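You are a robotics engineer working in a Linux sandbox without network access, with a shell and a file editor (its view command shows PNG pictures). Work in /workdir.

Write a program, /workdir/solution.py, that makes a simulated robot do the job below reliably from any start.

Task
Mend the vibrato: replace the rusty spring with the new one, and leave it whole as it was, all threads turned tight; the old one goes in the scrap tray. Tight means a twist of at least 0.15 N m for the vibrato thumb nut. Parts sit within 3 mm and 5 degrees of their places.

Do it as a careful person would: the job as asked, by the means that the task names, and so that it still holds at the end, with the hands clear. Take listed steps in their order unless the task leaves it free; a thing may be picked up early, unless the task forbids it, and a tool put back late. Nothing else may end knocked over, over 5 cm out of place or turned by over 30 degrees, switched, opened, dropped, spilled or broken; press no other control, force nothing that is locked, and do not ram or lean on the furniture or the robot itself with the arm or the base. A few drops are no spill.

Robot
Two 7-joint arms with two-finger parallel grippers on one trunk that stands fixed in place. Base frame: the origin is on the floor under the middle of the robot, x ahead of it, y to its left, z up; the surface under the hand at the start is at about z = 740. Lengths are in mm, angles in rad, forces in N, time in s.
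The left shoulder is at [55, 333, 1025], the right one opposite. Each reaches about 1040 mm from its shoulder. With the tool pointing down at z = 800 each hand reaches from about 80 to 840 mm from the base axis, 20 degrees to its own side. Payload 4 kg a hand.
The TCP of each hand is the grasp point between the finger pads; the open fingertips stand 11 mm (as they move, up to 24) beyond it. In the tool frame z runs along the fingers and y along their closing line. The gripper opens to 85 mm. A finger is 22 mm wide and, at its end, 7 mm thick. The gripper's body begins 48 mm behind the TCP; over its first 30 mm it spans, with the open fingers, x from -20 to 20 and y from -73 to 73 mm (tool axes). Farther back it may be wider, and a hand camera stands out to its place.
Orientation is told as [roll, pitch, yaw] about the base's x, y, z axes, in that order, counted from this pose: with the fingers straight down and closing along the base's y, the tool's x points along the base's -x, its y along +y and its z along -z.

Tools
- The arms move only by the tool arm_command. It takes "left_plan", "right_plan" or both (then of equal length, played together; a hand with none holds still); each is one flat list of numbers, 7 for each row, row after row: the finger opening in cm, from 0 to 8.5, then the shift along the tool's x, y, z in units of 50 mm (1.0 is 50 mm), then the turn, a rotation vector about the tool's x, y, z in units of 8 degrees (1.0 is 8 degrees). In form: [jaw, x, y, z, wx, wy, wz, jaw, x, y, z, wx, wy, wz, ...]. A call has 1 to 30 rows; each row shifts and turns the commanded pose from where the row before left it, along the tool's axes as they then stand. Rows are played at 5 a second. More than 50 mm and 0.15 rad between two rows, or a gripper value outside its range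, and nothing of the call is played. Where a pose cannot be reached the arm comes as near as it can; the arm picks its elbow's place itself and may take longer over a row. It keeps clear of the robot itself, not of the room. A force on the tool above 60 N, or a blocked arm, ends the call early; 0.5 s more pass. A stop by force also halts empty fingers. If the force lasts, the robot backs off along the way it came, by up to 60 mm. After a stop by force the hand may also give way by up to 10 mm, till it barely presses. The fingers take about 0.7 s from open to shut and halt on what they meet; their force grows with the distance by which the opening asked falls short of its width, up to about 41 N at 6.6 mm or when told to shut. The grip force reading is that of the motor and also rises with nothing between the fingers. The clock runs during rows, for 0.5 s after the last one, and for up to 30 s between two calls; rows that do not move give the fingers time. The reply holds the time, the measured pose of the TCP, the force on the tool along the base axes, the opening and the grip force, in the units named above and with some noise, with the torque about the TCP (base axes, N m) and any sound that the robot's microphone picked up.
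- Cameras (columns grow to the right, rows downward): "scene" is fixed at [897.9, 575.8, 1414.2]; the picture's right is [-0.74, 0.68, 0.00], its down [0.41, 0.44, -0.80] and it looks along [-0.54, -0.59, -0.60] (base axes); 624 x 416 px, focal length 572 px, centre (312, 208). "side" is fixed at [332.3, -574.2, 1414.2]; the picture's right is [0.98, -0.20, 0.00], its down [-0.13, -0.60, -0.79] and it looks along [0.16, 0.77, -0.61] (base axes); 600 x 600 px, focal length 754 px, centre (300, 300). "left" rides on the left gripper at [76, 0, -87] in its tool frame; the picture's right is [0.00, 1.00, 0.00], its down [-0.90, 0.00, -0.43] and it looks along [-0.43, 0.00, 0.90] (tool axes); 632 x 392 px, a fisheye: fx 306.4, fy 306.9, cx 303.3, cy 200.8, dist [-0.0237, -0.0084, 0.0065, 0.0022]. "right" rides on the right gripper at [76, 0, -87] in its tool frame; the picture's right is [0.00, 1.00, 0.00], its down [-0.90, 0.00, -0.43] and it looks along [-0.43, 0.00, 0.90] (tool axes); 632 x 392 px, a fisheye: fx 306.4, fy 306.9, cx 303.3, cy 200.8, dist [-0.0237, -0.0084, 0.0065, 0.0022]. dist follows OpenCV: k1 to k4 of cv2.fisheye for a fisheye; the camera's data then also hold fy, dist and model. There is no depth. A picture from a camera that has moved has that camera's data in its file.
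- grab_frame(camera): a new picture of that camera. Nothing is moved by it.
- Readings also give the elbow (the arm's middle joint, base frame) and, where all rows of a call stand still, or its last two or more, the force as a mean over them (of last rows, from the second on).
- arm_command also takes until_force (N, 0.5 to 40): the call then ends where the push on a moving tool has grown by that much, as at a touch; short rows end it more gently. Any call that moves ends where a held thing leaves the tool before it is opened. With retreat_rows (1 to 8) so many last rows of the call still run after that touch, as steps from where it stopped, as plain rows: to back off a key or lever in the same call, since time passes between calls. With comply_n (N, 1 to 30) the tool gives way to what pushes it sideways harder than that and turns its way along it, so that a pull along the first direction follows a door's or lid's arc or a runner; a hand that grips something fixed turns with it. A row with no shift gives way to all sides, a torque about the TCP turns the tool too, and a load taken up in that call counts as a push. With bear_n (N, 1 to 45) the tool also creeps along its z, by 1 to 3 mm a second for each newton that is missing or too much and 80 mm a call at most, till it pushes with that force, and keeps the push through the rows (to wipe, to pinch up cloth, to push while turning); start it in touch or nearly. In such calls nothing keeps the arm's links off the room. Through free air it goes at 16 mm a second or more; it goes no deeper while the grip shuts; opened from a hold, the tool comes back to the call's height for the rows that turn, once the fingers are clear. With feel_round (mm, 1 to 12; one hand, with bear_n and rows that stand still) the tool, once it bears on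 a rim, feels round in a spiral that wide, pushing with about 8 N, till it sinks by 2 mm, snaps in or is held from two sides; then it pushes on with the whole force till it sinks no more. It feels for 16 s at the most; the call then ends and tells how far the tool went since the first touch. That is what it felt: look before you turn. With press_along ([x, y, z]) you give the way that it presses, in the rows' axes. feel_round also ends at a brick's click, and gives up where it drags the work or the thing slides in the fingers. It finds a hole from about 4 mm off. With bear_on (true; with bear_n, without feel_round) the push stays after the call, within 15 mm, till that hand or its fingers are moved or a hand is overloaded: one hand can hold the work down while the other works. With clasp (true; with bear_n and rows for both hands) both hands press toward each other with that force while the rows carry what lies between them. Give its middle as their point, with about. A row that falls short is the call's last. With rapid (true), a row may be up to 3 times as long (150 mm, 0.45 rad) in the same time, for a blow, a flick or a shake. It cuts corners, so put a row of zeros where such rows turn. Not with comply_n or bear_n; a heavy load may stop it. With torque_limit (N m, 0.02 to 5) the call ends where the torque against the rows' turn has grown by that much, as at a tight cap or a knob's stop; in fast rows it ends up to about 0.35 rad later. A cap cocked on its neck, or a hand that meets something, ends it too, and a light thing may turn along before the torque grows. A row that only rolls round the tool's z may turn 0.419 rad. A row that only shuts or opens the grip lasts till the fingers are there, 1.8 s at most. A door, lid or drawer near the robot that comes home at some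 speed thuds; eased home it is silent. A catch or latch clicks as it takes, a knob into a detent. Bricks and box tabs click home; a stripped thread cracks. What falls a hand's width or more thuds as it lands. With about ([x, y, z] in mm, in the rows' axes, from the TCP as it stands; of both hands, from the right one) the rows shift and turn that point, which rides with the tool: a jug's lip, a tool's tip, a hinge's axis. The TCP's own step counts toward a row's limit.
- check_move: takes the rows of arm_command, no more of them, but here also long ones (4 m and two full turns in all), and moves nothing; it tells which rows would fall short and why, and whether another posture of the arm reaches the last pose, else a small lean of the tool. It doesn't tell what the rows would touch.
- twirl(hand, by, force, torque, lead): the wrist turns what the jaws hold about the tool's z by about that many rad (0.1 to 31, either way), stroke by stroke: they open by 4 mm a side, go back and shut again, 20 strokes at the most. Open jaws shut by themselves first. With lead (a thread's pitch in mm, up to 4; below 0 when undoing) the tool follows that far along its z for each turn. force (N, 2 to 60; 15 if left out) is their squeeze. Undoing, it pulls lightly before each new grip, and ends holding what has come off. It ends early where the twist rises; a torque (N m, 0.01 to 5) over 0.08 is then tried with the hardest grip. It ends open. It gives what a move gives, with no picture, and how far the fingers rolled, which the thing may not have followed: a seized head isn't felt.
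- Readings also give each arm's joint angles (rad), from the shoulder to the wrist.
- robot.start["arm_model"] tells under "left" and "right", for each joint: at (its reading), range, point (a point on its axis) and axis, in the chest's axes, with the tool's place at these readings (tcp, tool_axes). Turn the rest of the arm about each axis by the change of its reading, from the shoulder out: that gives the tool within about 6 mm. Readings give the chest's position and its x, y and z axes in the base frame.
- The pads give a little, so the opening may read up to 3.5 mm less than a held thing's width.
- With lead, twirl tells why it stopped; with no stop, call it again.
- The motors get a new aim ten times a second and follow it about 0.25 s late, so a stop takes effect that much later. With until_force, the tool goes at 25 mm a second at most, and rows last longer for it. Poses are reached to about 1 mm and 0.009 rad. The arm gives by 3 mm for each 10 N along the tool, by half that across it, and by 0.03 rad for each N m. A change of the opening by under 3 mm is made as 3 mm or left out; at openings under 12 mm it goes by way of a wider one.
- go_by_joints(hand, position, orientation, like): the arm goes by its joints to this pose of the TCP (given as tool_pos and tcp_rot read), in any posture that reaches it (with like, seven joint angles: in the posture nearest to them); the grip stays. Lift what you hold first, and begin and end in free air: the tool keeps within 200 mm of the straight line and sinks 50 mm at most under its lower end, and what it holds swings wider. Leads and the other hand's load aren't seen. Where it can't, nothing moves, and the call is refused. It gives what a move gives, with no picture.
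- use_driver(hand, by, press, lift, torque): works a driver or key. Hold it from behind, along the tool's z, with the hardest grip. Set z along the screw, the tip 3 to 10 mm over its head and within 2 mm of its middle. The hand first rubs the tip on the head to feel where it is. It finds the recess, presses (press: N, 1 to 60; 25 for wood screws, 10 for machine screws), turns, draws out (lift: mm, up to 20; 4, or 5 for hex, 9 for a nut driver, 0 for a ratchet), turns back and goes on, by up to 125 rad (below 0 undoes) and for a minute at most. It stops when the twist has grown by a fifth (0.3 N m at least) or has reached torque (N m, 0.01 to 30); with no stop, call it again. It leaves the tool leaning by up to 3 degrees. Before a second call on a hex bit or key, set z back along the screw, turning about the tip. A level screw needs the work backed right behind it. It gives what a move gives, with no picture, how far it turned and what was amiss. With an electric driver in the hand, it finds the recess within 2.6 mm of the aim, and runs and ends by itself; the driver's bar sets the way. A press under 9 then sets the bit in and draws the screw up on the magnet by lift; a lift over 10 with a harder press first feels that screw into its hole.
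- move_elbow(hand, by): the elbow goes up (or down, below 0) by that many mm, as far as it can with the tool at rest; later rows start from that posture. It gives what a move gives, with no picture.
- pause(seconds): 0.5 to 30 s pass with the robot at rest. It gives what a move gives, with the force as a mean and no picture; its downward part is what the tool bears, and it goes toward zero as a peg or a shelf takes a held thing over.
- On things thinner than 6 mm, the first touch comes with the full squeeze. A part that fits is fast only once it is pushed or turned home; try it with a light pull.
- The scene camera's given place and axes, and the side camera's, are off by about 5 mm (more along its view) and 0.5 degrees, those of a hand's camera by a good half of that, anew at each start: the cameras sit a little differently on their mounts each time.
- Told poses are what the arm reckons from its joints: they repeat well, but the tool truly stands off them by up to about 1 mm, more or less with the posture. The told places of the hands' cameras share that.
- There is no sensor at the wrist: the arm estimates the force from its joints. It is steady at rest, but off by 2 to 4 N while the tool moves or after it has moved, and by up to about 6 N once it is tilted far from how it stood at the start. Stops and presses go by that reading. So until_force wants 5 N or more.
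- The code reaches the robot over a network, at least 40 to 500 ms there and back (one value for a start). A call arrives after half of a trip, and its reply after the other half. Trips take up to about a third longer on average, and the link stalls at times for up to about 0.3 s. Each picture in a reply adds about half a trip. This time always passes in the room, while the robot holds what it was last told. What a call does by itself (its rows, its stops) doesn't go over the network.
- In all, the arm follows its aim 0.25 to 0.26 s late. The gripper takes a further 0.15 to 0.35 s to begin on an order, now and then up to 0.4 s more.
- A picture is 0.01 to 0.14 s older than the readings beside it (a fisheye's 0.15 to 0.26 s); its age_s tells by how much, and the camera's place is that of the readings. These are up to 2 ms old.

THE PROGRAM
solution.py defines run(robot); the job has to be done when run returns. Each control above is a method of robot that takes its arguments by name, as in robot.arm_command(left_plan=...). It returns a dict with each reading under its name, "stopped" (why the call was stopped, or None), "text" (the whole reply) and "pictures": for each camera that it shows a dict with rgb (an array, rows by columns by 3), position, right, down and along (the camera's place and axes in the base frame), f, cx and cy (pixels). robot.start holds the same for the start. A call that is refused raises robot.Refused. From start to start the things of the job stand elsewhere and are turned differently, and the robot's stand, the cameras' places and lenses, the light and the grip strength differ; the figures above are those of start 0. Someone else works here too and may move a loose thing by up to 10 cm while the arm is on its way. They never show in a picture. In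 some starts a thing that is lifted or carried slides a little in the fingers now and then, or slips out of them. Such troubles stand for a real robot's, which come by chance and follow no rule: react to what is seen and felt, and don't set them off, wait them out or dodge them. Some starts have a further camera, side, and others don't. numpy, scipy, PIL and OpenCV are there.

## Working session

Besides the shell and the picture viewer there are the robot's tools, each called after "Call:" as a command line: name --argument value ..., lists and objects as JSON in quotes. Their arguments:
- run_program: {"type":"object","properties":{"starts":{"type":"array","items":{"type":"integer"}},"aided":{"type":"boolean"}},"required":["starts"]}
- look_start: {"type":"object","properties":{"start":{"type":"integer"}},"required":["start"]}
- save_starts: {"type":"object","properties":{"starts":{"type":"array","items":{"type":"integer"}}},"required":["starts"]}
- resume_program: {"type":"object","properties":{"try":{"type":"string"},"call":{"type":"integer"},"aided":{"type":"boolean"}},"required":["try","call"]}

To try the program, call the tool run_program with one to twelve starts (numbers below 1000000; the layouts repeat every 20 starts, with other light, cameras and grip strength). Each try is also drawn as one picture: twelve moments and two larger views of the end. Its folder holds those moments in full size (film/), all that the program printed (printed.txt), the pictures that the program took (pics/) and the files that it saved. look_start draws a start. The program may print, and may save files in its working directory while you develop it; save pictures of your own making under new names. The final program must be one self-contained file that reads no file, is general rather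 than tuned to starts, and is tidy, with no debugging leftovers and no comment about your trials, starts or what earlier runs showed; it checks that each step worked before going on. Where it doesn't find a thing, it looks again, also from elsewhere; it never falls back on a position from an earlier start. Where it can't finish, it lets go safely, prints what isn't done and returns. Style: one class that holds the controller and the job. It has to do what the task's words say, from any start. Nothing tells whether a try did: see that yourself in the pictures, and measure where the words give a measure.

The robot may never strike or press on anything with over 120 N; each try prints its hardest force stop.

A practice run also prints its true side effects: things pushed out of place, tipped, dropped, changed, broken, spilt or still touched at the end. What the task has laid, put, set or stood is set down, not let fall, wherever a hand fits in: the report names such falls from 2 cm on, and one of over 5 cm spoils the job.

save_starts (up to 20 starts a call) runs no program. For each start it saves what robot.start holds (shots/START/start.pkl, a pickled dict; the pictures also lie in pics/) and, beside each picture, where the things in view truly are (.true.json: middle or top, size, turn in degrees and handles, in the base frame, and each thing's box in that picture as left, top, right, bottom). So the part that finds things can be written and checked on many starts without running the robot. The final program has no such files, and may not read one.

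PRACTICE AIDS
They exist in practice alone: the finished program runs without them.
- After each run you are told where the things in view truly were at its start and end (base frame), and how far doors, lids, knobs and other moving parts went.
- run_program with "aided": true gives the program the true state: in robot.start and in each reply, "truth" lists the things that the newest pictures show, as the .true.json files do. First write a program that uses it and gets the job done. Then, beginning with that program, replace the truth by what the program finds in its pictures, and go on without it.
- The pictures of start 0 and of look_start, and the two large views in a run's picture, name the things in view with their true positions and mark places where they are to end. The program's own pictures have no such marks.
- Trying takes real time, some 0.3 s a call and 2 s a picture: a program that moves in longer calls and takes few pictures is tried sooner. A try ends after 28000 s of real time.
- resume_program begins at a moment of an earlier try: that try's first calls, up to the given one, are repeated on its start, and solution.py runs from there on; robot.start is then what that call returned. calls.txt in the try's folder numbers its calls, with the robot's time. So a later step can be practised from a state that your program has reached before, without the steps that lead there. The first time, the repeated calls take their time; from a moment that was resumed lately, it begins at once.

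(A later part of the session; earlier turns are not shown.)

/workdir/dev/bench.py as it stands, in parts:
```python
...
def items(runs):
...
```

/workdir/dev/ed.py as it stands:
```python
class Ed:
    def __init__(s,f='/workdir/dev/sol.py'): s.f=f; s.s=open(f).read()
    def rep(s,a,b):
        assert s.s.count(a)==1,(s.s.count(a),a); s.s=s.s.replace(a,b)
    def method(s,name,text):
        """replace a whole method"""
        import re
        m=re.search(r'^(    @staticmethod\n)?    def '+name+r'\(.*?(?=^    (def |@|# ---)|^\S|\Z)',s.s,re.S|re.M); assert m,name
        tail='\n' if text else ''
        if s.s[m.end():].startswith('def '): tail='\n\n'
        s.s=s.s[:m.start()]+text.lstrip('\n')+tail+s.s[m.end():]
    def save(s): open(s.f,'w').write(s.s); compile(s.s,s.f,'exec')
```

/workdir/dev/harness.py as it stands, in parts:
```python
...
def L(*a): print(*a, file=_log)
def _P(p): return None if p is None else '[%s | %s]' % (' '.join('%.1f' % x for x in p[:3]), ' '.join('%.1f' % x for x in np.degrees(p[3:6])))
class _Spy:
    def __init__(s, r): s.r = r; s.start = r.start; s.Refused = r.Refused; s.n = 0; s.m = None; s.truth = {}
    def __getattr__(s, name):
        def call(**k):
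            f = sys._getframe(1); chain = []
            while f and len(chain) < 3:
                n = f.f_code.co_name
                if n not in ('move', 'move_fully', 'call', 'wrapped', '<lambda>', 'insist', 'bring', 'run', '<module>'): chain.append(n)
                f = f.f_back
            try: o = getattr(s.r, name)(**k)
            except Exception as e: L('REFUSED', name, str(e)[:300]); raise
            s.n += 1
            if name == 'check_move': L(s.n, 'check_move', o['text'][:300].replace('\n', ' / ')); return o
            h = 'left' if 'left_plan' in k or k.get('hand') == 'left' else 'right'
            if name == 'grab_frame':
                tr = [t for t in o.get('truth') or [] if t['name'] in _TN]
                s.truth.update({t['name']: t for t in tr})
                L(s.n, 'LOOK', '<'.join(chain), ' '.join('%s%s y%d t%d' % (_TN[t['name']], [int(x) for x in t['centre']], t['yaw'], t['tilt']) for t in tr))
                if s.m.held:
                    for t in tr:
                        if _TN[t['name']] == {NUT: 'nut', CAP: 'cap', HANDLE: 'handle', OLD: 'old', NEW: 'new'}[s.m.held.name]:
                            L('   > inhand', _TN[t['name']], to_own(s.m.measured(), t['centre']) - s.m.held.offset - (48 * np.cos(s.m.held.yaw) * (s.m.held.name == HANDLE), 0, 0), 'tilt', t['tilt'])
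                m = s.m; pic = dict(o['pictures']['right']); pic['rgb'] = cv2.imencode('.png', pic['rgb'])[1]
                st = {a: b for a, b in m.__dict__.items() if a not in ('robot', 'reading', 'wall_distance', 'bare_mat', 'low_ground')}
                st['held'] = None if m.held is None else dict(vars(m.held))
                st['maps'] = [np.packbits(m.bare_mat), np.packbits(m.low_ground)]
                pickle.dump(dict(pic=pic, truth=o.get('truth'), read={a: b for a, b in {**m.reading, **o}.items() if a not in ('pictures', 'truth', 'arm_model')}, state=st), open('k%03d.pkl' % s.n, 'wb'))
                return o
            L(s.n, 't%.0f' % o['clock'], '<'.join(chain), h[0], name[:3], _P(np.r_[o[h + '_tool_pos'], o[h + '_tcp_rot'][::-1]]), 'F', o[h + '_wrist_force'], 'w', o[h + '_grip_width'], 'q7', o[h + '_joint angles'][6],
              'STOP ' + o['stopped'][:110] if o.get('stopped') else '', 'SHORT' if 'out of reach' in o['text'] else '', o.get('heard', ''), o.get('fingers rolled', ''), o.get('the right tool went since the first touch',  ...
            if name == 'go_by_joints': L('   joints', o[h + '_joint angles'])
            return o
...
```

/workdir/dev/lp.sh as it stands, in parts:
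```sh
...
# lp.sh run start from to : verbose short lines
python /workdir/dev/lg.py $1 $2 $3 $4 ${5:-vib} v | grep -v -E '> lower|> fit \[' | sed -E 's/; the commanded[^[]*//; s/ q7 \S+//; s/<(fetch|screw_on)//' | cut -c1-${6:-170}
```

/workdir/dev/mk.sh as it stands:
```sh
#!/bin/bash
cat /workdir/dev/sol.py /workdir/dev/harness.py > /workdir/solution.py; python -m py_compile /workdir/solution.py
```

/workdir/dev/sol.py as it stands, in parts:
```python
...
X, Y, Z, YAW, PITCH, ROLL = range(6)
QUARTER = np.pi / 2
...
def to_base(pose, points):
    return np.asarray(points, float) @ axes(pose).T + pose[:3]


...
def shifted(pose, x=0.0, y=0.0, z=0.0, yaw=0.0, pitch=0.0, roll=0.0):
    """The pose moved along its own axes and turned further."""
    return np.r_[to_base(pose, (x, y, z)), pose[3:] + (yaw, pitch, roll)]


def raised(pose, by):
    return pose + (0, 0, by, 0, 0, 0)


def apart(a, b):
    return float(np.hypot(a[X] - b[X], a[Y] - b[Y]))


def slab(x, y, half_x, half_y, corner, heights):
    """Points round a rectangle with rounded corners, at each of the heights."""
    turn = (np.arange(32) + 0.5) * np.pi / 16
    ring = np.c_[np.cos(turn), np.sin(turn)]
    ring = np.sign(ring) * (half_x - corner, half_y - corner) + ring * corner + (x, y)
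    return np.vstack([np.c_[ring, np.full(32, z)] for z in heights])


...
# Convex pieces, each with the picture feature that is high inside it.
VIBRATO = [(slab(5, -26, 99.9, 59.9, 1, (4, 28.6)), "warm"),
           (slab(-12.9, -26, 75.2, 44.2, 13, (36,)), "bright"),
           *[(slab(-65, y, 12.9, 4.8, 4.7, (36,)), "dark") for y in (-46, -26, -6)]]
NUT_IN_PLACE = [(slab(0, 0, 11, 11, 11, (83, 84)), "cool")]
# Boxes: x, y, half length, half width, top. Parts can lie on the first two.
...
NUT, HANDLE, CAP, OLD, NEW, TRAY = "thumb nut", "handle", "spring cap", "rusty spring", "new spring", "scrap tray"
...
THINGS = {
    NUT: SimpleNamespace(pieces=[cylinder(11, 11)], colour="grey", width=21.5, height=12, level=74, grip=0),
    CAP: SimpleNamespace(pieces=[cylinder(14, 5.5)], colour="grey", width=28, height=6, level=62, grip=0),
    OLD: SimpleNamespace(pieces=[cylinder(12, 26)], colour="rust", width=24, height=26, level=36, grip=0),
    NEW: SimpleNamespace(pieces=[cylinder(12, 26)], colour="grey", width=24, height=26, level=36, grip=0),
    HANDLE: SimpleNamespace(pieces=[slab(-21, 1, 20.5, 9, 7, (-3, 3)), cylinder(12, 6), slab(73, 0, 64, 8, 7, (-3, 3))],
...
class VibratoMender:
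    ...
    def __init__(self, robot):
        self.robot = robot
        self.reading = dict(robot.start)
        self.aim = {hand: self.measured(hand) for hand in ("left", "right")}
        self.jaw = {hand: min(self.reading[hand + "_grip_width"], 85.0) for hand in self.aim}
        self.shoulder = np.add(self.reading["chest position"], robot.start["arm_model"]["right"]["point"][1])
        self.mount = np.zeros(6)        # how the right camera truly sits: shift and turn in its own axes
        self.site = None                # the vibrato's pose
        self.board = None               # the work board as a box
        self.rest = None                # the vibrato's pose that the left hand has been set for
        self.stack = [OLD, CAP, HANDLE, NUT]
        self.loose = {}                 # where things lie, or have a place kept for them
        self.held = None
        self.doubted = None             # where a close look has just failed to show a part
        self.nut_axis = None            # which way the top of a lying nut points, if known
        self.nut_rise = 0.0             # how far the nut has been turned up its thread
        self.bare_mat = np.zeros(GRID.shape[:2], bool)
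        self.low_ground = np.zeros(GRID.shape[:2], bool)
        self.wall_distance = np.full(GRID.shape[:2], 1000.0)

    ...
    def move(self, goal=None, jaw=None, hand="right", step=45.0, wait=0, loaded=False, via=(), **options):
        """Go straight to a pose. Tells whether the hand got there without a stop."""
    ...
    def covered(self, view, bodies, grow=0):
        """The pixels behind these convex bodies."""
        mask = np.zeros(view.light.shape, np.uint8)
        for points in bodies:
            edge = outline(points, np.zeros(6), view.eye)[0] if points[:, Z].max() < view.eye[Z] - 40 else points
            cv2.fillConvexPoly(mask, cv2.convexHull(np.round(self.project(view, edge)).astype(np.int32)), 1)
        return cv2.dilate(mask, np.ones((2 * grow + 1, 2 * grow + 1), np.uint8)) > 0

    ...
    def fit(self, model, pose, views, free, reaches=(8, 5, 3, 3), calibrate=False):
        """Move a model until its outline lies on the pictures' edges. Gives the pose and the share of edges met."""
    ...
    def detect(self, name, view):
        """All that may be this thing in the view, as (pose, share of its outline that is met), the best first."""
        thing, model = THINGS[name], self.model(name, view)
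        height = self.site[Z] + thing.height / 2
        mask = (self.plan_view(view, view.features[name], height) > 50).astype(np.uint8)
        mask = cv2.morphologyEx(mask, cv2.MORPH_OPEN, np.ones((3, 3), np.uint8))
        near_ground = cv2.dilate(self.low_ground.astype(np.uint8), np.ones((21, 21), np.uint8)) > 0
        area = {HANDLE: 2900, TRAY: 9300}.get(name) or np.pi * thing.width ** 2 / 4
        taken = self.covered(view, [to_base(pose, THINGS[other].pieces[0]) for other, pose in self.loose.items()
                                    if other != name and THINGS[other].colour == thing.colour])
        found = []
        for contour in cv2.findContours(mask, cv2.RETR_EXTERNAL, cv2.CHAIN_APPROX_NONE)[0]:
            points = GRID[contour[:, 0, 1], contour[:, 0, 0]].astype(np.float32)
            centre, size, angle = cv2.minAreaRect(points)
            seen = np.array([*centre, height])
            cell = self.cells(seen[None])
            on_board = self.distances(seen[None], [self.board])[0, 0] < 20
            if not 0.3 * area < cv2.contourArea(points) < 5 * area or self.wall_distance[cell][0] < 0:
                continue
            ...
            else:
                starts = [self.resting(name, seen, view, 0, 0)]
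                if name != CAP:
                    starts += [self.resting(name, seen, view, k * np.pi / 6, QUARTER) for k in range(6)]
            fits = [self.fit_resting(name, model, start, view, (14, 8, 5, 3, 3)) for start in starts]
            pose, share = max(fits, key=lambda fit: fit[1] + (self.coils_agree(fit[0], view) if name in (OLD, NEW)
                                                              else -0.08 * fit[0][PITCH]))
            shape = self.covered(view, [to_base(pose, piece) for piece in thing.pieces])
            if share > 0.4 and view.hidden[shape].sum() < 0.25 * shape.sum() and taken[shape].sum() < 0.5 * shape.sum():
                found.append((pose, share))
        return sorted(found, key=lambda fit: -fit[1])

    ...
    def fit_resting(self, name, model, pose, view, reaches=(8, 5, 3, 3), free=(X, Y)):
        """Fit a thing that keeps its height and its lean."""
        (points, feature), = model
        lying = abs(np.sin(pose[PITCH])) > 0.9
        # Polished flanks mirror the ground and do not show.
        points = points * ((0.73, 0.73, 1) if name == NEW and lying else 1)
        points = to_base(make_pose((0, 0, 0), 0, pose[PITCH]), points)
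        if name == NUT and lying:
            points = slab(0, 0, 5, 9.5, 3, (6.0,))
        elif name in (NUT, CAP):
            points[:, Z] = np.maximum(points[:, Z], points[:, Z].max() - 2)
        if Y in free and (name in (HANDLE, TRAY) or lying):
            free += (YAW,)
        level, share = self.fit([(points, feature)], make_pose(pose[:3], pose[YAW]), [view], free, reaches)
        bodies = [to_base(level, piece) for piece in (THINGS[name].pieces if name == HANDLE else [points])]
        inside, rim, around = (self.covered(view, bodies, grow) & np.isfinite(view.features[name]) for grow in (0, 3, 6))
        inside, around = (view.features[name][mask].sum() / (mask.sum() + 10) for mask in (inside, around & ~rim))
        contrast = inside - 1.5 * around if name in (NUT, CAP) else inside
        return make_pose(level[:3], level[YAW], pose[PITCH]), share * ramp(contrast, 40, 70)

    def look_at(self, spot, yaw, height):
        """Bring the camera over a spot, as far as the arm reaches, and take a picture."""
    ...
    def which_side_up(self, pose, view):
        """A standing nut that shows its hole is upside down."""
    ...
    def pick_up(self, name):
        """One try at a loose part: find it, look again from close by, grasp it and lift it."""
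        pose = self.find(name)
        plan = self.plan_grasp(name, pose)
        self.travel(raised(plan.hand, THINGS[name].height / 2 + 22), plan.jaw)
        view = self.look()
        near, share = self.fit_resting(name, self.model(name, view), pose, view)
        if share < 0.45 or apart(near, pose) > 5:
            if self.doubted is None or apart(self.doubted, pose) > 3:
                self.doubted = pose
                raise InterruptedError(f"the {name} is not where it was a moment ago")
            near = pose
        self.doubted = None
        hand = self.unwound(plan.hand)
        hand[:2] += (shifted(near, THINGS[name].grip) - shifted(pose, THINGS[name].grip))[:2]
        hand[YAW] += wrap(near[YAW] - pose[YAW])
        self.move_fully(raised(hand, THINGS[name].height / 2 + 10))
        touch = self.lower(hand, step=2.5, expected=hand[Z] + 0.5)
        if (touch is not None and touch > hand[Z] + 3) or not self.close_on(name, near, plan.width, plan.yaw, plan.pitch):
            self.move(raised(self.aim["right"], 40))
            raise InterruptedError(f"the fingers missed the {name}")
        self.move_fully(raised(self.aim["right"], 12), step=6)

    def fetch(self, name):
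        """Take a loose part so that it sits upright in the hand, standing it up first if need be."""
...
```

View /tmp/a.png

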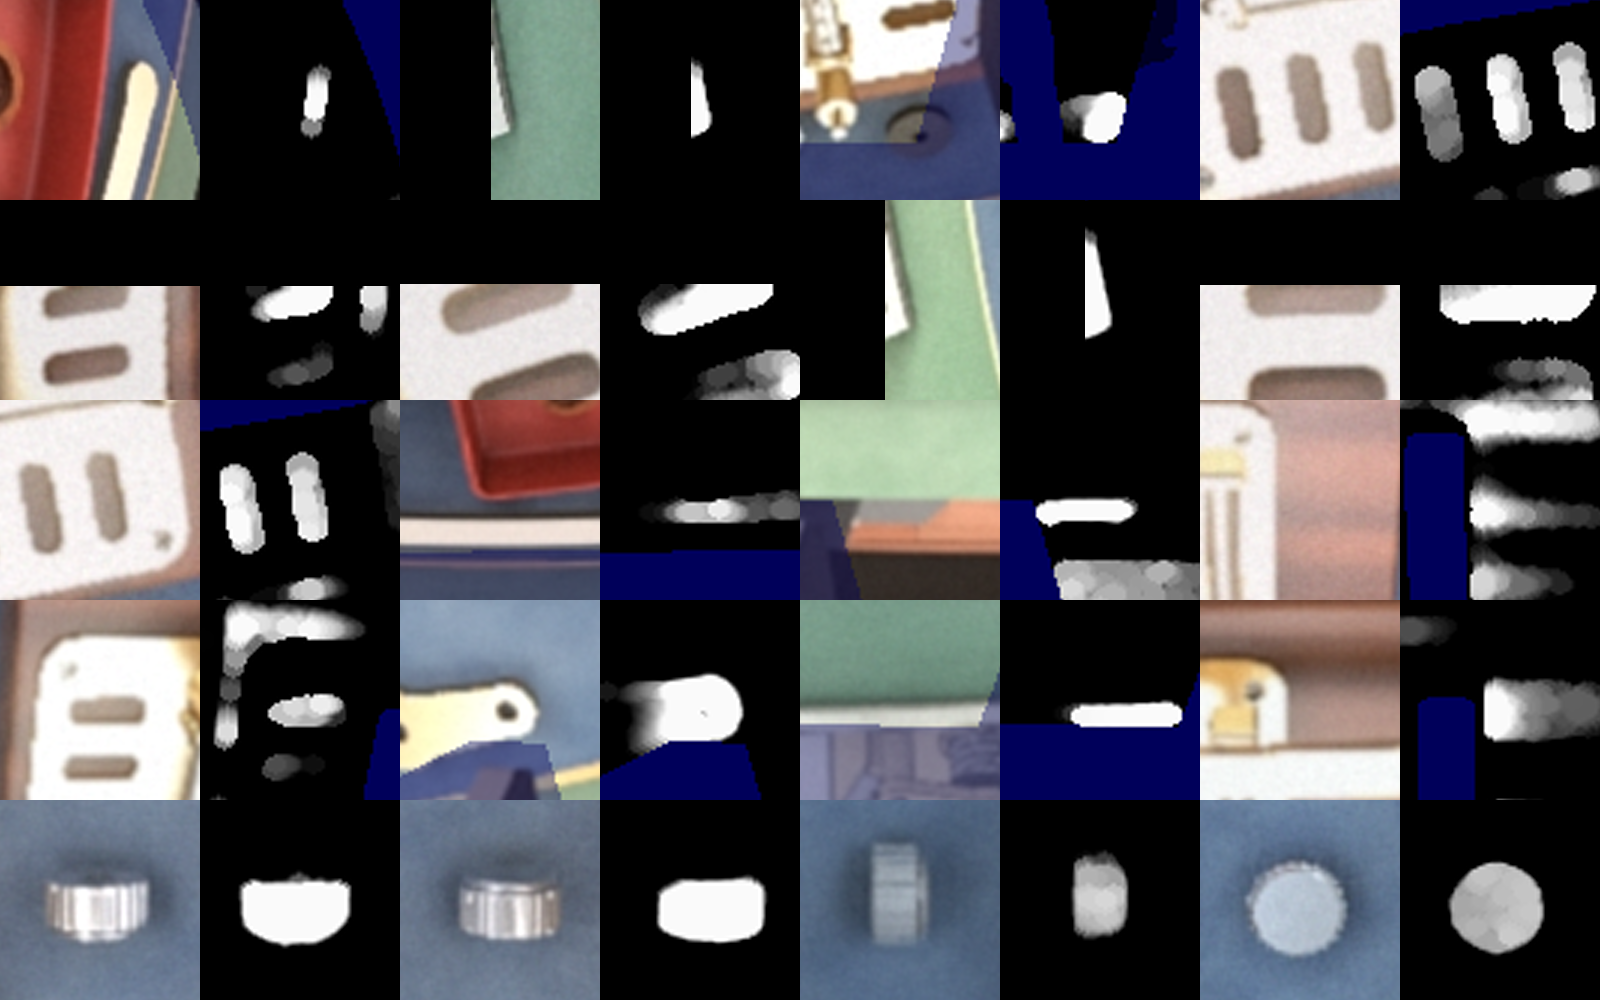

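```bash
cd /workdir/dev; export OMP_NUM_THREADS=1; python3 - <<'E'
from ed import Ed
e=Ed()
e.rep("points = slab(0, 0, 5, 9.5, 3, (6.0,))","points = slab(0, 0, 5.4, 10, 3, (6.0,))")
e.rep('''VIBRATO = [(slab(5, -26, 99.9, 59.9, 1, (4, 28.6)), "warm"),
           (slab(-12.9, -26, 75.2, 44.2, 13, (36,)), "bright"),
           *[(slab(-65, y, 12.9, 4.8, 4.7, (36,)), "dark") for y in (-46, -26, -6)]]
''','''SLOTS = [slab(-65, y, 12.9, 4.8, 4.7, (36,)) for y in (-46, -26, -6)]
VIBRATO = [(slab(5, -26, 99.9, 59.9, 1, (4, 28.6)), "warm"), (slab(-12.9, -26, 75.2, 44.2, 13, (36,)), "bright"),
           *[(slot, "dark") for slot in SLOTS]]
''')
e.rep('''        taken = self.covered(view, [to_base(pose, THINGS[other].pieces[0]) for other, pose in self.loose.items()
                                    if other != name and THINGS[other].colour == thing.colour])
''','''        taken = self.covered(view, [to_base(self.site, slot) for slot in SLOTS]
                             + [to_base(self.loose[other], piece) for other in self.loose.keys() - {name, TRAY}
                                for piece in THINGS[other].pieces])
''')
e.rep('''            if share > 0.4 and view.hidden[shape].sum() < 0.25 * shape.sum() and taken[shape].sum() < 0.5 * shape.sum():
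''','''            if share > 0.4 and view.hidden[shape].mean() < 0.25 and taken[shape].mean() < 0.55:
''')
e.rep('''        self.doubted = None             # where a close look has just failed to show a part
''','''        self.failures = []              # where the part that is sought was not found after all
''')
e.method('find','''
    def failures_at(self, pose):
        return sum(apart(pose, place) < 8 for place in self.failures)

    def find(self, name):
        """Look for a loose thing: where it was seen last, from several sides, and then all over the table."""
        last = self.loose.get(name, self.site)
        yaw = last[YAW] if name == HANDLE else self.aim["right"][YAW]
        middle = shifted(last, THINGS[name].grip)
        close = 185 if name == TRAY else 125
        lookouts = [(middle, yaw, close), (middle, yaw + QUARTER, 190), (middle, yaw - QUARTER, 190)]
        lookouts += [(shifted(self.site, x, y), self.site[YAW] + turn, 200) for turn in (0, QUARTER, -QUARTER)
                     for x, y in ((-150, 60), (-150, -140), (30, -140), (60, 90), (-330, 0))]
        checked = []
        for spot, yaw, height in lookouts:
            for closer in range(3):
                view = self.look_at(spot, yaw, height)
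                found = [(share - 0.3 * self.failures_at(pose), pose) for pose, share in self.detect(name, view)
                         if sum(apart(pose, other) < 10 for _, other in checked) < 2]
                if not found:
                    break
                score, pose = max(found, key=lambda fit: fit[0] - apart(fit[1], spot) / 600)
                middle = shifted(pose, THINGS[name].grip)
                if closer > 0 or height == close and apart(middle, spot) < 40:
                    score *= apart(middle, view.eye) < 0.8 * (view.eye[Z] - pose[Z])
                    checked.append((score, self.which_side_up(pose, view) if name == NUT else pose))
                    if score > 0.6:
                        self.loose[name] = checked[-1][1]
                        return self.loose[name]
                spot, yaw, height = middle, (pose[YAW] if name == HANDLE else yaw + QUARTER * (height == close)), close
        if not any(score > 0 for score, _ in checked):
            raise RuntimeError(f"the {name} is nowhere to be seen")
        self.loose[name] = max(checked, key=lambda fit: fit[0])[1]
        return self.loose[name]
''')
e.rep('''            if self.doubted is None or apart(self.doubted, pose) > 3:
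                self.doubted = pose
                raise InterruptedError(f"the {name} is not where it was a moment ago")
            near = pose
        self.doubted = None
''','''            self.failures.append(pose)
            if self.failures_at(pose) < 2:
                raise InterruptedError(f"the {name} is not where it was a moment ago")
            near = pose
''')
e.rep('''            self.move(raised(self.aim["right"], 40))
            raise InterruptedError(f"the fingers missed the {name}")
''','''            self.move(raised(self.aim["right"], 40))
            self.failures.append(pose)
            raise InterruptedError(f"the fingers missed the {name}")
        self.failures = []
''')
e.save()
h=Ed('/workdir/dev/harness.py')
h.rep('''            try: o = getattr(s.r, name)(**k)
''','''            drop = name == 'arm_command' and s.m.held and 'travel' in chain and s.drops and 'right_plan' in k and s.rng.random() < _DROP_P.get(s.m.held.name, 0)
            if drop:
                s.drops -= 1; plan = np.reshape(k['right_plan'], (-1, 7)).copy(); jaw = plan[-1, 0]
                plan[max(0, s.rng.integers(len(plan)) - 2):, 0] = jaw + 2.2; L('!! INJECTED drop', s.m.held.name, chain)
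                s.r.arm_command(right_plan=plan.ravel().tolist()); s.n += 1; k = dict(right_plan=[float(jaw), 0, 0, 0, 0, 0, 0])
            try: o = getattr(s.r, name)(**k)
''')
h.rep('''s.m = None; s.truth = {}''','''s.m = None; s.truth = {}; s.drops = _DROPS; s.rng = np.random.default_rng(int(abs(r.start['right_tool_pos'][1]) * 100))''')
h.rep('''class _Spy:''','''_DROPS = 0
_DROP_P = {NUT: .2, CAP: .12, OLD: .1, NEW: .12, HANDLE: .1}
class _Spy:''')
h.save()
E
cat mk.sh; python3 bench.py nut,cap,new,handle,old,tray 012 014 | cut -c1-330
```

```text
#!/bin/bash
cat /workdir/dev/sol.py /workdir/dev/harness.py > /workdir/solution.py; python -m py_compile /workdir/solution.py
nut close n 23 miss 0 low 4 err med/90/max [  1.68 166.33 292.61] share 10/50 [0. 1.] worst [('014', 58, 131, 0.0), ('014', 58, 182, 0.0), ('014', 58, 240, 0.0), ('014', 58, 358, 0.0), ('014', 42, 112, 0.57)]
nut near n 29 miss 0 low 1 err med/90/max [1.27 2.7  3.53] share 10/50 [0.72 1.  ] worst [('014', 58, 128, 0.47)]
nut far n 120 miss 10 low 11 err med/90/max [1.7  4.01 7.29] share 10/50 [0.69 1.  ] worst [('012', 1, 135, 0.0), ('012', 11, 241, 0.0), ('012', 12, 160, 0.0), ('012', 12, 171, 0.0), ('012', 12, 174, 0.0)]
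nut false 32 >.55: 11 [('012', 6, 152, 0.96, [443.0, 53.0, 794.0]), ('014', 59, 211, 0.9, [773.0, 173.0, 746.0]), ('012', 6, 191, 0.81, [688.0, 168.0, 746.0]), ('012', 12, 187, 0.8, [331.0, -146.0, 764.0])]
cap close n 27 miss 0 low 3 err med/90/max [ 1.26 24.44 97.47] share 10/50 [0.53 1.  ] worst [('014', 51, 155, 0.0), ('014', 55, 155, 0.0), ('014', 57, 160, 0.0)]
cap near n 45 miss 0 low 0 err med/90/max [0.94 1.91 3.07] share 10/50 [1. 1.] worst []
cap far n 62 miss 2 low 2 err med/90/max [1.36 2.75 5.9 ] share 10/50 [0.88 1.  ] worst [('012', 3, 147, 0.0), ('012', 7, 154, 0.0)]
cap false 20 >.55: 14 [('012', 7, 190, 1.0, [495.0, -112.0, 756.0]), ('014', 47, 135, 1.0, [532.0, -173.0, 756.0]), ('012', 3, 201, 0.9, [445.0, -59.0, 756.0]), ('012', 6, 155, 0.79, [597.0, -84.0, 756.0])]
new close n 34 miss 0 low 4 err med/90/max [ 1.19 12.06 63.33] share 10/50 [0.19 0.96] worst [('012', 12, 199, 0.0), ('012', 8, 145, 0.0), ('014', 42, 188, 0.0), ('014', 47, 133, 0.0)]
new near n 60 miss 4 low 4 err med/90/max [1.54 2.27 3.09] share 10/50 [0.69 0.92] worst [('012', 12, 153, 0.0), ('014', 58, 137, 0.0), ('014', 58, 145, 0.0), ('014', 58, 246, 0.0)]
new far n 65 miss 16 low 16 err med/90/max [1.54 2.41 5.66] share 10/50 [0.   0.81] worst [('012', 12, 130, 0.0), ('012', 12, 163, 0.0), ('012', 6, 143, 0.0), ('014', 45, 124, 0.0), ('014', 45, 132, 0.0)]
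new false 45 >.55: 28 [('012', 6, 147, 1.0, [414.0, 104.0, 765.0]), ('014', 58, 187, 0.9, [278.0, -32.0, 765.0]), ('012', 6, 152, 0.83, [436.0, 60.0, 795.0]), ('014', 45, 132, 0.81, [528.0, -181.0, 766.0])]
handle close n 16 miss 0 low 0 err med/90/max [1.17 1.84 2.07] share 10/50 [1. 1.] worst []
handle near n 23 miss 0 low 0 err med/90/max [1.23 2.23 2.38] share 10/50 [1. 1.] worst []
handle far n 42 miss 0 low 1 err med/90/max [1.5  3.34 4.95] share 10/50 [0.71 0.99] worst [('012', 12, 144, 0.51), ('012', 12, 146, 0.59)]
handle false 8 >.55: 2 [('012', 12, 130, 0.62, [307.0, -84.0, 756.0]), ('012', 11, 229, 0.58, [371.0, -130.0, 756.0]), ('012', 11, 229, 0.47, [220.0, -412.0, 743.0]), ('012', 7, 286, 0.46, [204.0, -287.0, 743.0])]
old near n 16 miss 0 low 0 err med/90/max [1.32 2.1  2.17] share 10/50 [0.84 1.  ] worst []
old far n 71 miss 0 low 0 err med/90/max [1.37 2.38 4.48] share 10/50 [0.92 1.  ] worst []
old false 31 >.55: 17 [('012', 10, 198, 0.82, [398.0, 129.0, 795.0]), ('012', 7, 281, 0.81, [936.0, -605.0, 752.0]), ('012', 11, 223, 0.8, [227.0, 11.0, 752.0]), ('012', 11, 241, 0.76, [216.0, -506.0, 752.0])]
tray near n 41 miss 0 low 0 err med/90/max [1.21 1.77 2.41] share 10/50 [0.95 0.97] worst []
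tray far n 74 miss 0 low 0 err med/90/max [2.11 3.84 5.48] share 10/50 [0.68 0.79] worst []
tray false 8 >.55: 4 [('014', 58, 243, 0.81, [353.0, -194.0, 766.0]), ('012', 11, 214, 0.66, [505.0, -277.0, 766.0]), ('014', 54, 158, 0.63, [386.0, -186.0, 766.0]), ('012', 7, 190, 0.6, [337.0, -137.0, 766.0])]
```

```bash
cd /workdir/dev; sed -i 's/^_DROPS = 0/_DROPS = 3/' harness.py; ./mk.sh
```

```text
(no output)
```

Call:
run_program --starts '[53,58,60,61,62,63]' --aided true

```text
start 53: the program ran to its end; ended at 294 s after 145 calls; force stops 0; side effects: none; picture: runs/016_start53/film.png
truly, at the start (base frame, mm): spring middle [521.0, -195.0, 766.0], turned 137.0 degrees; spring cap middle [420.0, -45.0, 818.0], turned -90.0 degrees; vibrato handle middle [420.0, 3.0, 824.0], turned -90.0 degrees; vibrato thumb nut middle [420.0, -45.0, 833.0], turned -90.0 degrees; rusty spring middle [420.0, -45.0, 802.0], turned -90.0 degrees; scrap tray top [393.0, -210.0, 757.0], turned 162.0 degrees; spring vibrato middle [446.0, -40.0, 793.0], turned -90.0 degrees; vibrato work board middle [426.0, -15.0, 750.0], turned -90.0 degrees; red scrap dish middle [393.0, -210.0, 766.0], turned 162.0 degrees; vibrato leaflet middle [720.0, -201.0, 873.0], turned -82.0 degrees; flannel middle [715.0, 284.0, 760.0], its own corners [[710.0, 386.0, 741.0], [649.0, 276.0, 742.0], [720.0, 159.0, 754.0], [785.0, 380.0, 741.0]], 30% lying open
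truly, at the end (base frame, mm): spring middle [521.0, -195.0, 766.0], turned 137.0 degrees; spring cap middle [473.0, -262.0, 766.0], turned -82.0 degrees; vibrato handle middle [323.0, 36.0, 756.0], turned -89.0 degrees; vibrato thumb nut middle [339.0, -102.0, 759.0], turned -68.0 degrees; rusty spring middle [421.0, -42.0, 802.0], turned -89.0 degrees; scrap tray top [393.0, -210.0, 757.0], turned 162.0 degrees; red scrap dish middle [393.0, -210.0, 766.0], turned 162.0 degrees; vibrato work board middle [426.0, -15.0, 750.0], turned -90.0 degrees; spring vibrato middle [447.0, -37.0, 793.0], turned -89.0 degrees; vibrato leaflet middle [720.0, -201.0, 873.0], turned -82.0 degrees; flannel middle [715.0, 284.0, 760.0], its own corners [[710.0, 386.0, 741.0], [649.0, 276.0, 742.0], [720.0, 159.0, 754.0], [785.0, 380.0, 741.0]], 30% lying open
Trying again: the spring cap slipped out of the fingers.
Stopped: the spring cap is nowhere to be seen. Not done: take off the spring cap; put the rusty spring in the scrap tray; put on the new spring; put the spring cap back; put the handle back; screw the thumb nut on; tighten the thumb nut.

start 58: the program ran to its end; ended at 267 s after 143 calls; force stops 0; side effects: none; picture: runs/016_start58/film.png
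truly, at the start (base frame, mm): spring middle [539.0, -152.0, 753.0], turned 150.0 degrees; spring cap middle [370.0, 5.0, 818.0], turned -90.0 degrees; vibrato handle middle [370.0, 53.0, 824.0], turned -90.0 degrees; vibrato thumb nut middle [370.0, 5.0, 833.0], turned -90.0 degrees; rusty spring middle [370.0, 5.0, 802.0], turned -90.0 degrees; scrap tray top [371.0, -186.0, 757.0], turned 82.0 degrees; red scrap dish middle [371.0, -186.0, 766.0], turned 82.0 degrees; spring vibrato middle [396.0, 10.0, 793.0], turned -90.0 degrees; vibrato leaflet middle [703.0, -20.0, 873.0], turned -86.0 degrees; vibrato work board middle [376.0, 35.0, 750.0], turned -90.0 degrees; flannel middle [665.0, 333.0, 760.0], its own corners [[660.0, 436.0, 741.0], [599.0, 326.0, 742.0], [670.0, 209.0, 754.0], [735.0, 430.0, 741.0]], 30% lying open
truly, at the end (base frame, mm): spring middle [539.0, -152.0, 753.0], turned 150.0 degrees; spring cap middle [370.0, 5.0, 818.0], turned -90.0 degrees; vibrato handle middle [376.0, 52.0, 816.0], turned -97.0 degrees; vibrato thumb nut middle [285.0, -47.0, 759.0], turned 157.0 degrees; rusty spring middle [370.0, 6.0, 802.0], turned -87.0 degrees; scrap tray top [371.0, -186.0, 757.0], turned 82.0 degrees; red scrap dish middle [371.0, -186.0, 766.0], turned 82.0 degrees; vibrato work board middle [376.0, 35.0, 750.0], turned -90.0 degrees; spring vibrato middle [396.0, 12.0, 793.0], turned -88.0 degrees; flannel middle [665.0, 333.0, 760.0], its own corners [[660.0, 436.0, 741.0], [599.0, 326.0, 742.0], [670.0, 209.0, 754.0], [735.0, 430.0, 741.0]], 30% lying open; vibrato leaflet middle [703.0, -20.0, 873.0], turned -86.0 degrees
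Trying again: the handle is not on the stud.
Stopped: the handle is nowhere to be seen. Not done: take off the handle; take off the spring cap; put the rusty spring in the scrap tray; put on the new spring; put the spring cap back; put the handle back; screw the thumb nut on; tighten the thumb nut.

start 60: the program ran to its end; ended at 606 s after 236 calls; force stops 0; side effects: none; picture: runs/016_start60/film.png
truly, at the start (base frame, mm): spring middle [482.0, -58.0, 766.0], turned 78.0 degrees; spring cap middle [420.0, 155.0, 818.0], turned -90.0 degrees; vibrato handle middle [420.0, 203.0, 824.0], turned -90.0 degrees; vibrato thumb nut middle [420.0, 155.0, 833.0], turned -90.0 degrees; rusty spring middle [420.0, 155.0, 802.0], turned -90.0 degrees; scrap tray top [351.0, -50.0, 757.0], turned -90.0 degrees; spring vibrato middle [446.0, 160.0, 793.0], turned -90.0 degrees; red scrap dish middle [351.0, -50.0, 766.0], turned -90.0 degrees; vibrato work board middle [426.0, 185.0, 750.0], turned -90.0 degrees; vibrato leaflet middle [735.0, 41.0, 873.0], turned -84.0 degrees; flannel middle [715.0, 483.0, 760.0], its own corners [[710.0, 586.0, 741.0], [649.0, 476.0, 742.0], [720.0, 359.0, 754.0], [785.0, 580.0, 741.0]], 30% lying open
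truly, at the end (base frame, mm): spring middle [418.0, 156.0, 802.0], turned 77.0 degrees; spring cap middle [418.0, 156.0, 818.0], turned -93.0 degrees; vibrato handle middle [418.0, 204.0, 824.0], turned -92.0 degrees; vibrato thumb nut middle [417.0, 156.0, 833.0], turned -29.0 degrees; rusty spring middle [351.0, -50.0, 770.0], turned -91.0 degrees; scrap tray top [351.0, -50.0, 757.0], turned -90.0 degrees; spring vibrato middle [444.0, 161.0, 793.0], turned -92.0 degrees; vibrato work board middle [426.0, 185.0, 750.0], turned -90.0 degrees; red scrap dish middle [351.0, -50.0, 766.0], turned -90.0 degrees; vibrato leaflet middle [735.0, 41.0, 873.0], turned -84.0 degrees; flannel middle [715.0, 483.0, 760.0], its own corners [[710.0, 586.0, 741.0], [649.0, 476.0, 742.0], [720.0, 359.0, 754.0], [785.0, 580.0, 741.0]], 30% lying open
Trying again: the thumb nut slipped out of the fingers.
The vibrato is mended.

start 61: the program ran to its end; ended at 371 s after 223 calls; force stops 0; side effects: none; picture: runs/016_start61/film.png
truly, at the start (base frame, mm): spring middle [368.0, -131.0, 766.0], turned 97.0 degrees; spring cap middle [370.0, 5.0, 818.0], turned -90.0 degrees; vibrato handle middle [370.0, 53.0, 824.0], turned -90.0 degrees; vibrato thumb nut middle [370.0, 5.0, 833.0], turned -90.0 degrees; rusty spring middle [370.0, 5.0, 802.0], turned -90.0 degrees; scrap tray top [273.0, 18.0, 757.0], turned 98.0 degrees; vibrato leaflet middle [706.0, -83.0, 873.0], turned -82.0 degrees; spring vibrato middle [396.0, 10.0, 793.0], turned -90.0 degrees; vibrato work board middle [376.0, 35.0, 750.0], turned -90.0 degrees; flannel middle [665.0, 333.0, 760.0], its own corners [[660.0, 436.0, 741.0], [599.0, 326.0, 742.0], [670.0, 209.0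, 754.0], [735.0, 430.0, 741.0]], 30% lying open; red scrap dish middle [273.0, 18.0, 766.0], turned 98.0 degrees
truly, at the end (base frame, mm): spring middle [368.0, 4.0, 802.0], turned 78.0 degrees; spring cap middle [368.0, 5.0, 818.0], turned -89.0 degrees; vibrato handle middle [449.0, 54.0, 786.0], turned -88.0 degrees; vibrato thumb nut middle [283.0, -80.0, 759.0], turned 157.0 degrees; rusty spring middle [273.0, 18.0, 770.0], turned -81.0 degrees; scrap tray top [273.0, 18.0, 757.0], turned 98.0 degrees; vibrato work board middle [376.0, 35.0, 750.0], turned -90.0 degrees; spring vibrato middle [395.0, 10.0, 793.0], turned -89.0 degrees; red scrap dish middle [273.0, 18.0, 766.0], turned 98.0 degrees; flannel middle [665.0, 333.0, 760.0], its own corners [[660.0, 436.0, 741.0], [599.0, 326.0, 742.0], [670.0, 209.0, 754.0], [735.0, 430.0, 741.0]], 30% lying open; vibrato leaflet middle [706.0, -83.0, 873.0], turned -82.0 degrees
Trying again: the handle slipped out of the fingers.
Stopped: the handle is nowhere to be seen. Not done: put the handle back; screw the thumb nut on; tighten the thumb nut.

start 62: the program ran to its end; ended at 262 s after 132 calls; force stops 0; side effects: none; picture: runs/016_start62/film.png
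truly, at the start (base frame, mm): spring middle [576.0, -90.0, 766.0], turned -92.0 degrees; spring cap middle [520.0, 155.0, 818.0], turned -90.0 degrees; vibrato handle middle [520.0, 203.0, 824.0], turned -90.0 degrees; vibrato thumb nut middle [520.0, 155.0, 833.0], turned -90.0 degrees; rusty spring middle [520.0, 155.0, 802.0], turned -90.0 degrees; scrap tray top [451.0, -50.0, 757.0], turned -90.0 degrees; red scrap dish middle [451.0, -50.0, 766.0], turned -90.0 degrees; spring vibrato middle [546.0, 160.0, 793.0], turned -90.0 degrees; vibrato work board middle [526.0, 185.0, 750.0], turned -90.0 degrees
truly, at the end (base frame, mm): spring middle [576.0, -90.0, 766.0], turned -92.0 degrees; spring cap middle [521.0, 153.0, 818.0], turned -89.0 degrees; vibrato handle middle [521.0, 200.0, 816.0], turned -90.0 degrees; vibrato thumb nut middle [475.0, 136.0, 763.0], turned 93.0 degrees; rusty spring middle [521.0, 153.0, 802.0], turned -89.0 degrees; scrap tray top [451.0, -50.0, 757.0], turned -90.0 degrees; spring vibrato middle [547.0, 158.0, 793.0], turned -89.0 degrees; vibrato work board middle [526.0, 185.0, 750.0], turned -90.0 degrees; red scrap dish middle [451.0, -50.0, 766.0], turned -90.0 degrees; vibrato leaflet middle [859.0, 89.0, 873.0], turned -89.0 degrees; flannel middle [815.0, 483.0, 760.0], its own corners [[810.0, 586.0, 741.0], [749.0, 476.0, 742.0], [820.0, 359.0, 754.0], [885.0, 580.0, 741.0]], 30% lying open
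Trying again: the thumb nut slipped out of the fingers.
Trying again: the thumb nut is not where it was a moment ago.
Stopped: there is no room to grasp the thumb nut. Not done: take off the thumb nut; take off the handle; take off the spring cap; put the rusty spring in the scrap tray; put on the new spring; put the spring cap back; put the handle back; screw the thumb nut on; tighten the thumb nut.

start 63: the program ran to its end; ended at 655 s after 278 calls; force stops 0; side effects: none; picture: runs/016_start63/film.png
truly, at the start (base frame, mm): spring middle [559.0, -93.0, 752.0], turned -86.0 degrees; spring cap middle [370.0, 105.0, 818.0], turned -90.0 degrees; vibrato handle middle [370.0, 153.0, 824.0], turned -90.0 degrees; vibrato thumb nut middle [370.0, 105.0, 833.0], turned -90.0 degrees; rusty spring middle [370.0, 105.0, 802.0], turned -90.0 degrees; scrap tray top [367.0, -112.0, 757.0], turned -51.0 degrees; red scrap dish middle [367.0, -112.0, 766.0], turned -51.0 degrees; spring vibrato middle [396.0, 110.0, 793.0], turned -90.0 degrees; vibrato work board middle [376.0, 135.0, 750.0], turned -90.0 degrees; vibrato leaflet middle [718.0, 81.0, 873.0], turned -97.0 degrees
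truly, at the end (base frame, mm): spring middle [368.0, 107.0, 802.0], turned -158.0 degrees; spring cap middle [368.0, 107.0, 818.0], turned -91.0 degrees; vibrato handle middle [369.0, 154.0, 824.0], turned -91.0 degrees; vibrato thumb nut middle [368.0, 107.0, 833.0], turned 51.0 degrees; rusty spring middle [368.0, -112.0, 770.0], turned -51.0 degrees; scrap tray top [367.0, -112.0, 757.0], turned -51.0 degrees; spring vibrato middle [394.0, 112.0, 793.0], turned -90.0 degrees; vibrato work board middle [376.0, 135.0, 750.0], turned -90.0 degrees; red scrap dish middle [367.0, -112.0, 766.0], turned -51.0 degrees; flannel middle [665.0, 433.0, 760.0], its own corners [[660.0, 536.0, 741.0], [599.0, 426.0, 742.0], [670.0, 309.0, 754.0], [735.0, 530.0, 741.0]], 30% lying open; vibrato leaflet middle [718.0, 81.0, 873.0], turned -97.0 degrees
Trying again: there is something in the way.
Trying again: the new spring slipped out of the fingers.
Trying again: the new spring slipped out of the fingers.
The vibrato is mended.
```

```bash
cd /workdir/dev; grep -n '!!' ../runs/016_start*/log.txt | cut -c9-150; grep -n -B22 -A3 'handle is not on the stud' ../runs/016_start58/log.txt | cut -c1-260 | grep -v '> lower' | sed -E 's/; the commanded[^[]*//'
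```

```text
016_start53/log.txt:135:!! INJECTED drop spring cap ['travel', 'set_down', 'park']
016_start53/log.txt:138:!! InterruptedError bring the spring cap slipped out of the fingers
016_start53/log.txt:196:!! RuntimeError bring the spring cap is nowhere to be seen
016_start58/log.txt:131:!! InterruptedError bring the handle is not on the stud
016_start58/log.txt:188:!! RuntimeError bring the handle is nowhere to be seen
016_start60/log.txt:278:!! INJECTED drop thumb nut ['travel', 'hover_over_stud', 'start_nut']
016_start60/log.txt:281:!! InterruptedError bring the thumb nut slipped out of the fingers
016_start61/log.txt:254:!! INJECTED drop handle ['travel', 'hover_over_stud', 'put_on']
016_start61/log.txt:257:!! InterruptedError bring the handle slipped out of the fingers
016_start61/log.txt:318:!! RuntimeError bring the handle is nowhere to be seen
016_start62/log.txt:116:!! INJECTED drop thumb nut ['travel', 'set_down', 'park']
016_start62/log.txt:119:!! InterruptedError bring the thumb nut slipped out of the fingers
016_start62/log.txt:167:!! InterruptedError bring the thumb nut is not where it was a moment ago
016_start62/log.txt:177:!! RuntimeError plan_grasp there is no room to grasp the thumb nut
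016_start63/log.txt:215:!! INJECTED drop new spring ['travel', 'set_down', 'park']
016_start63/log.txt:221:!! InterruptedError bring there is something in the way
016_start63/log.txt:225:!! INJECTED drop new spring ['travel', 'hover_over_stud', 'put_on']
016_start63/log.txt:228:!! InterruptedError bring the new spring slipped out of the fingers
016_start63/log.txt:245:!! INJECTED drop new spring ['travel', 'hover_over_stud', 'put_on']
016_start63/log.txt:248:!! InterruptedError bring the new spring slipped out of the fingers
110-85 t176 let_go<set_down<park r arm [284.8 -47.8 778.4 | -0.1 -0.3 -0.2] F [0.1, -1.4, -0.6] w 34.3 q7 1.14     
111-86 t177 set_down<park<_run_code r arm [284.6 -48.2 813.7 | -0.2 -0.4 -0.1] F [1.3, -0.7, 0.2] w 34.3 q7 1.216     
112-   > insist DONE ['wrapped', 'thumb nut', 'park']
113-87 t178 travel<hover_over_stud<take_off r arm [285.0 -48.3 855.8 | -0.1 -0.4 0.0] F [0.0, -0.6, -0.5] w 34.3 q7 1.307     
114-88 t185 travel<hover_over_stud<take_off r arm [359.6 30.7 871.2 | 121.6 -0.1 0.0] F [-0.1, 0.2, 0.3] w 29.2 q7 -1.976     
115-89 t186 travel<hover_over_stud<take_off r arm [369.3 41.4 872.8 | 89.9 -0.1 -0.2] F [0.8, -0.1, -0.5] w 29.2 q7 -2.447     
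116-90 LOOK look<check_vibrato<hover_over_stud new[539, -152, 753] y150 t0 cap[370, 7, 818] y-88 t1 handle[370, 54, 824] y-89 t1 nut[285, -47, 759] y157 t0 old[370, 7, 802] y-88 t0 vib[396, 13, 793] y-88 t0 tray[371, -186, 766] y82 t0
117-   > fit [369.2 7.6 752.9 | 92.1 0.0 0.0] 0.94 mount [0.3 -0.0 -3.1 | -0.0 -0.2 0.1]
118-91 t187 left_hand_away<set_rest<check_vibrato l arm [369.7 157.0 805.5 | 90.1 65.1 0.2] F [2.9, -0.2, -5.3] w 0.0 q7 1.335     
119-92 t188 left_hand_away<set_rest<check_vibrato l arm [369.4 202.3 805.8 | 90.2 65.1 0.2] F [3.2, -1.7, -7.2] w 0.0 q7 1.407     
120-93 t190 left_hand_away<set_rest<check_vibrato l arm [369.8 242.2 926.1 | 90.1 64.8 0.0] F [2.6, -1.8, -7.7] w 0.0 q7 1.337     
121-94 t190 set_rest<check_vibrato<hover_over_stud l arm [361.4 228.5 924.4 | 92.1 65.0 0.2] F [2.8, -0.1, -5.7] w 0.0 q7 1.307     
122-95 t192 set_rest<check_vibrato<hover_over_stud l arm [361.9 198.4 803.2 | 92.1 65.2 0.2] F [1.7, -1.9, -5.6] w 0.0 q7 1.405     
123-96 t192 set_rest<check_vibrato<hover_over_stud l arm [364.3 159.3 803.6 | 92.2 64.9 0.3] F [1.4, 2.6, -7.2] w 0.0 q7 1.337     
124-97 t194 set_rest<check_vibrato<hover_over_stud l arm [363.5 158.6 814.3 | 92.1 65.0 0.2] F [2.2, -0.7, -8.0] w 0.0 q7 1.325     
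125-98 t196 lower<take_off<get_hold_of r arm [367.9 42.8 846.1 | 91.9 0.0 -0.2] F [0.9, -1.4, 0.1] w 29.2 q7 -2.423     
127-99 t198 close_on<take_off<get_hold_of r arm [368.0 43.1 846.6 | 92.4 0.0 -0.2] F [0.5, -0.3, 1.5] w 6.8 q7 -2.414     
128-100 t199 close_on<take_off<get_hold_of r arm [367.7 42.7 846.3 | 91.9 0.0 -0.2] F [0.1, -0.9, 0.0] w 30.8 q7 -2.423     
129-   > close_on False None
130-101 t200 take_off<get_hold_of<_run_code r arm [367.7 42.9 896.7 | 91.9 -0.1 -0.2] F [-0.1, -0.6, 0.1] w 30.8 q7 -2.417     
131:!! InterruptedError bring the handle is not on the stud
132-102 t202 travel<look_at<find r arm [366.4 72.3 878.2 | 91.9 -0.1 -0.2] F [0.0, -1.0, -0.4] w 59.9 q7 -2.454     
133-103 LOOK look<look_at<find new[539, -152, 753] y150 t0 cap[370, 5, 818] y-90 t0 handle[376, 52, 816] y-97 t14 nut[285, -47, 759] y157 t0 old[370, 6, 802] y-87 t0 vib[396, 12, 793] y-88 t0 tray[371, -186, 766] y82 t0
134-   > detect handle 
```

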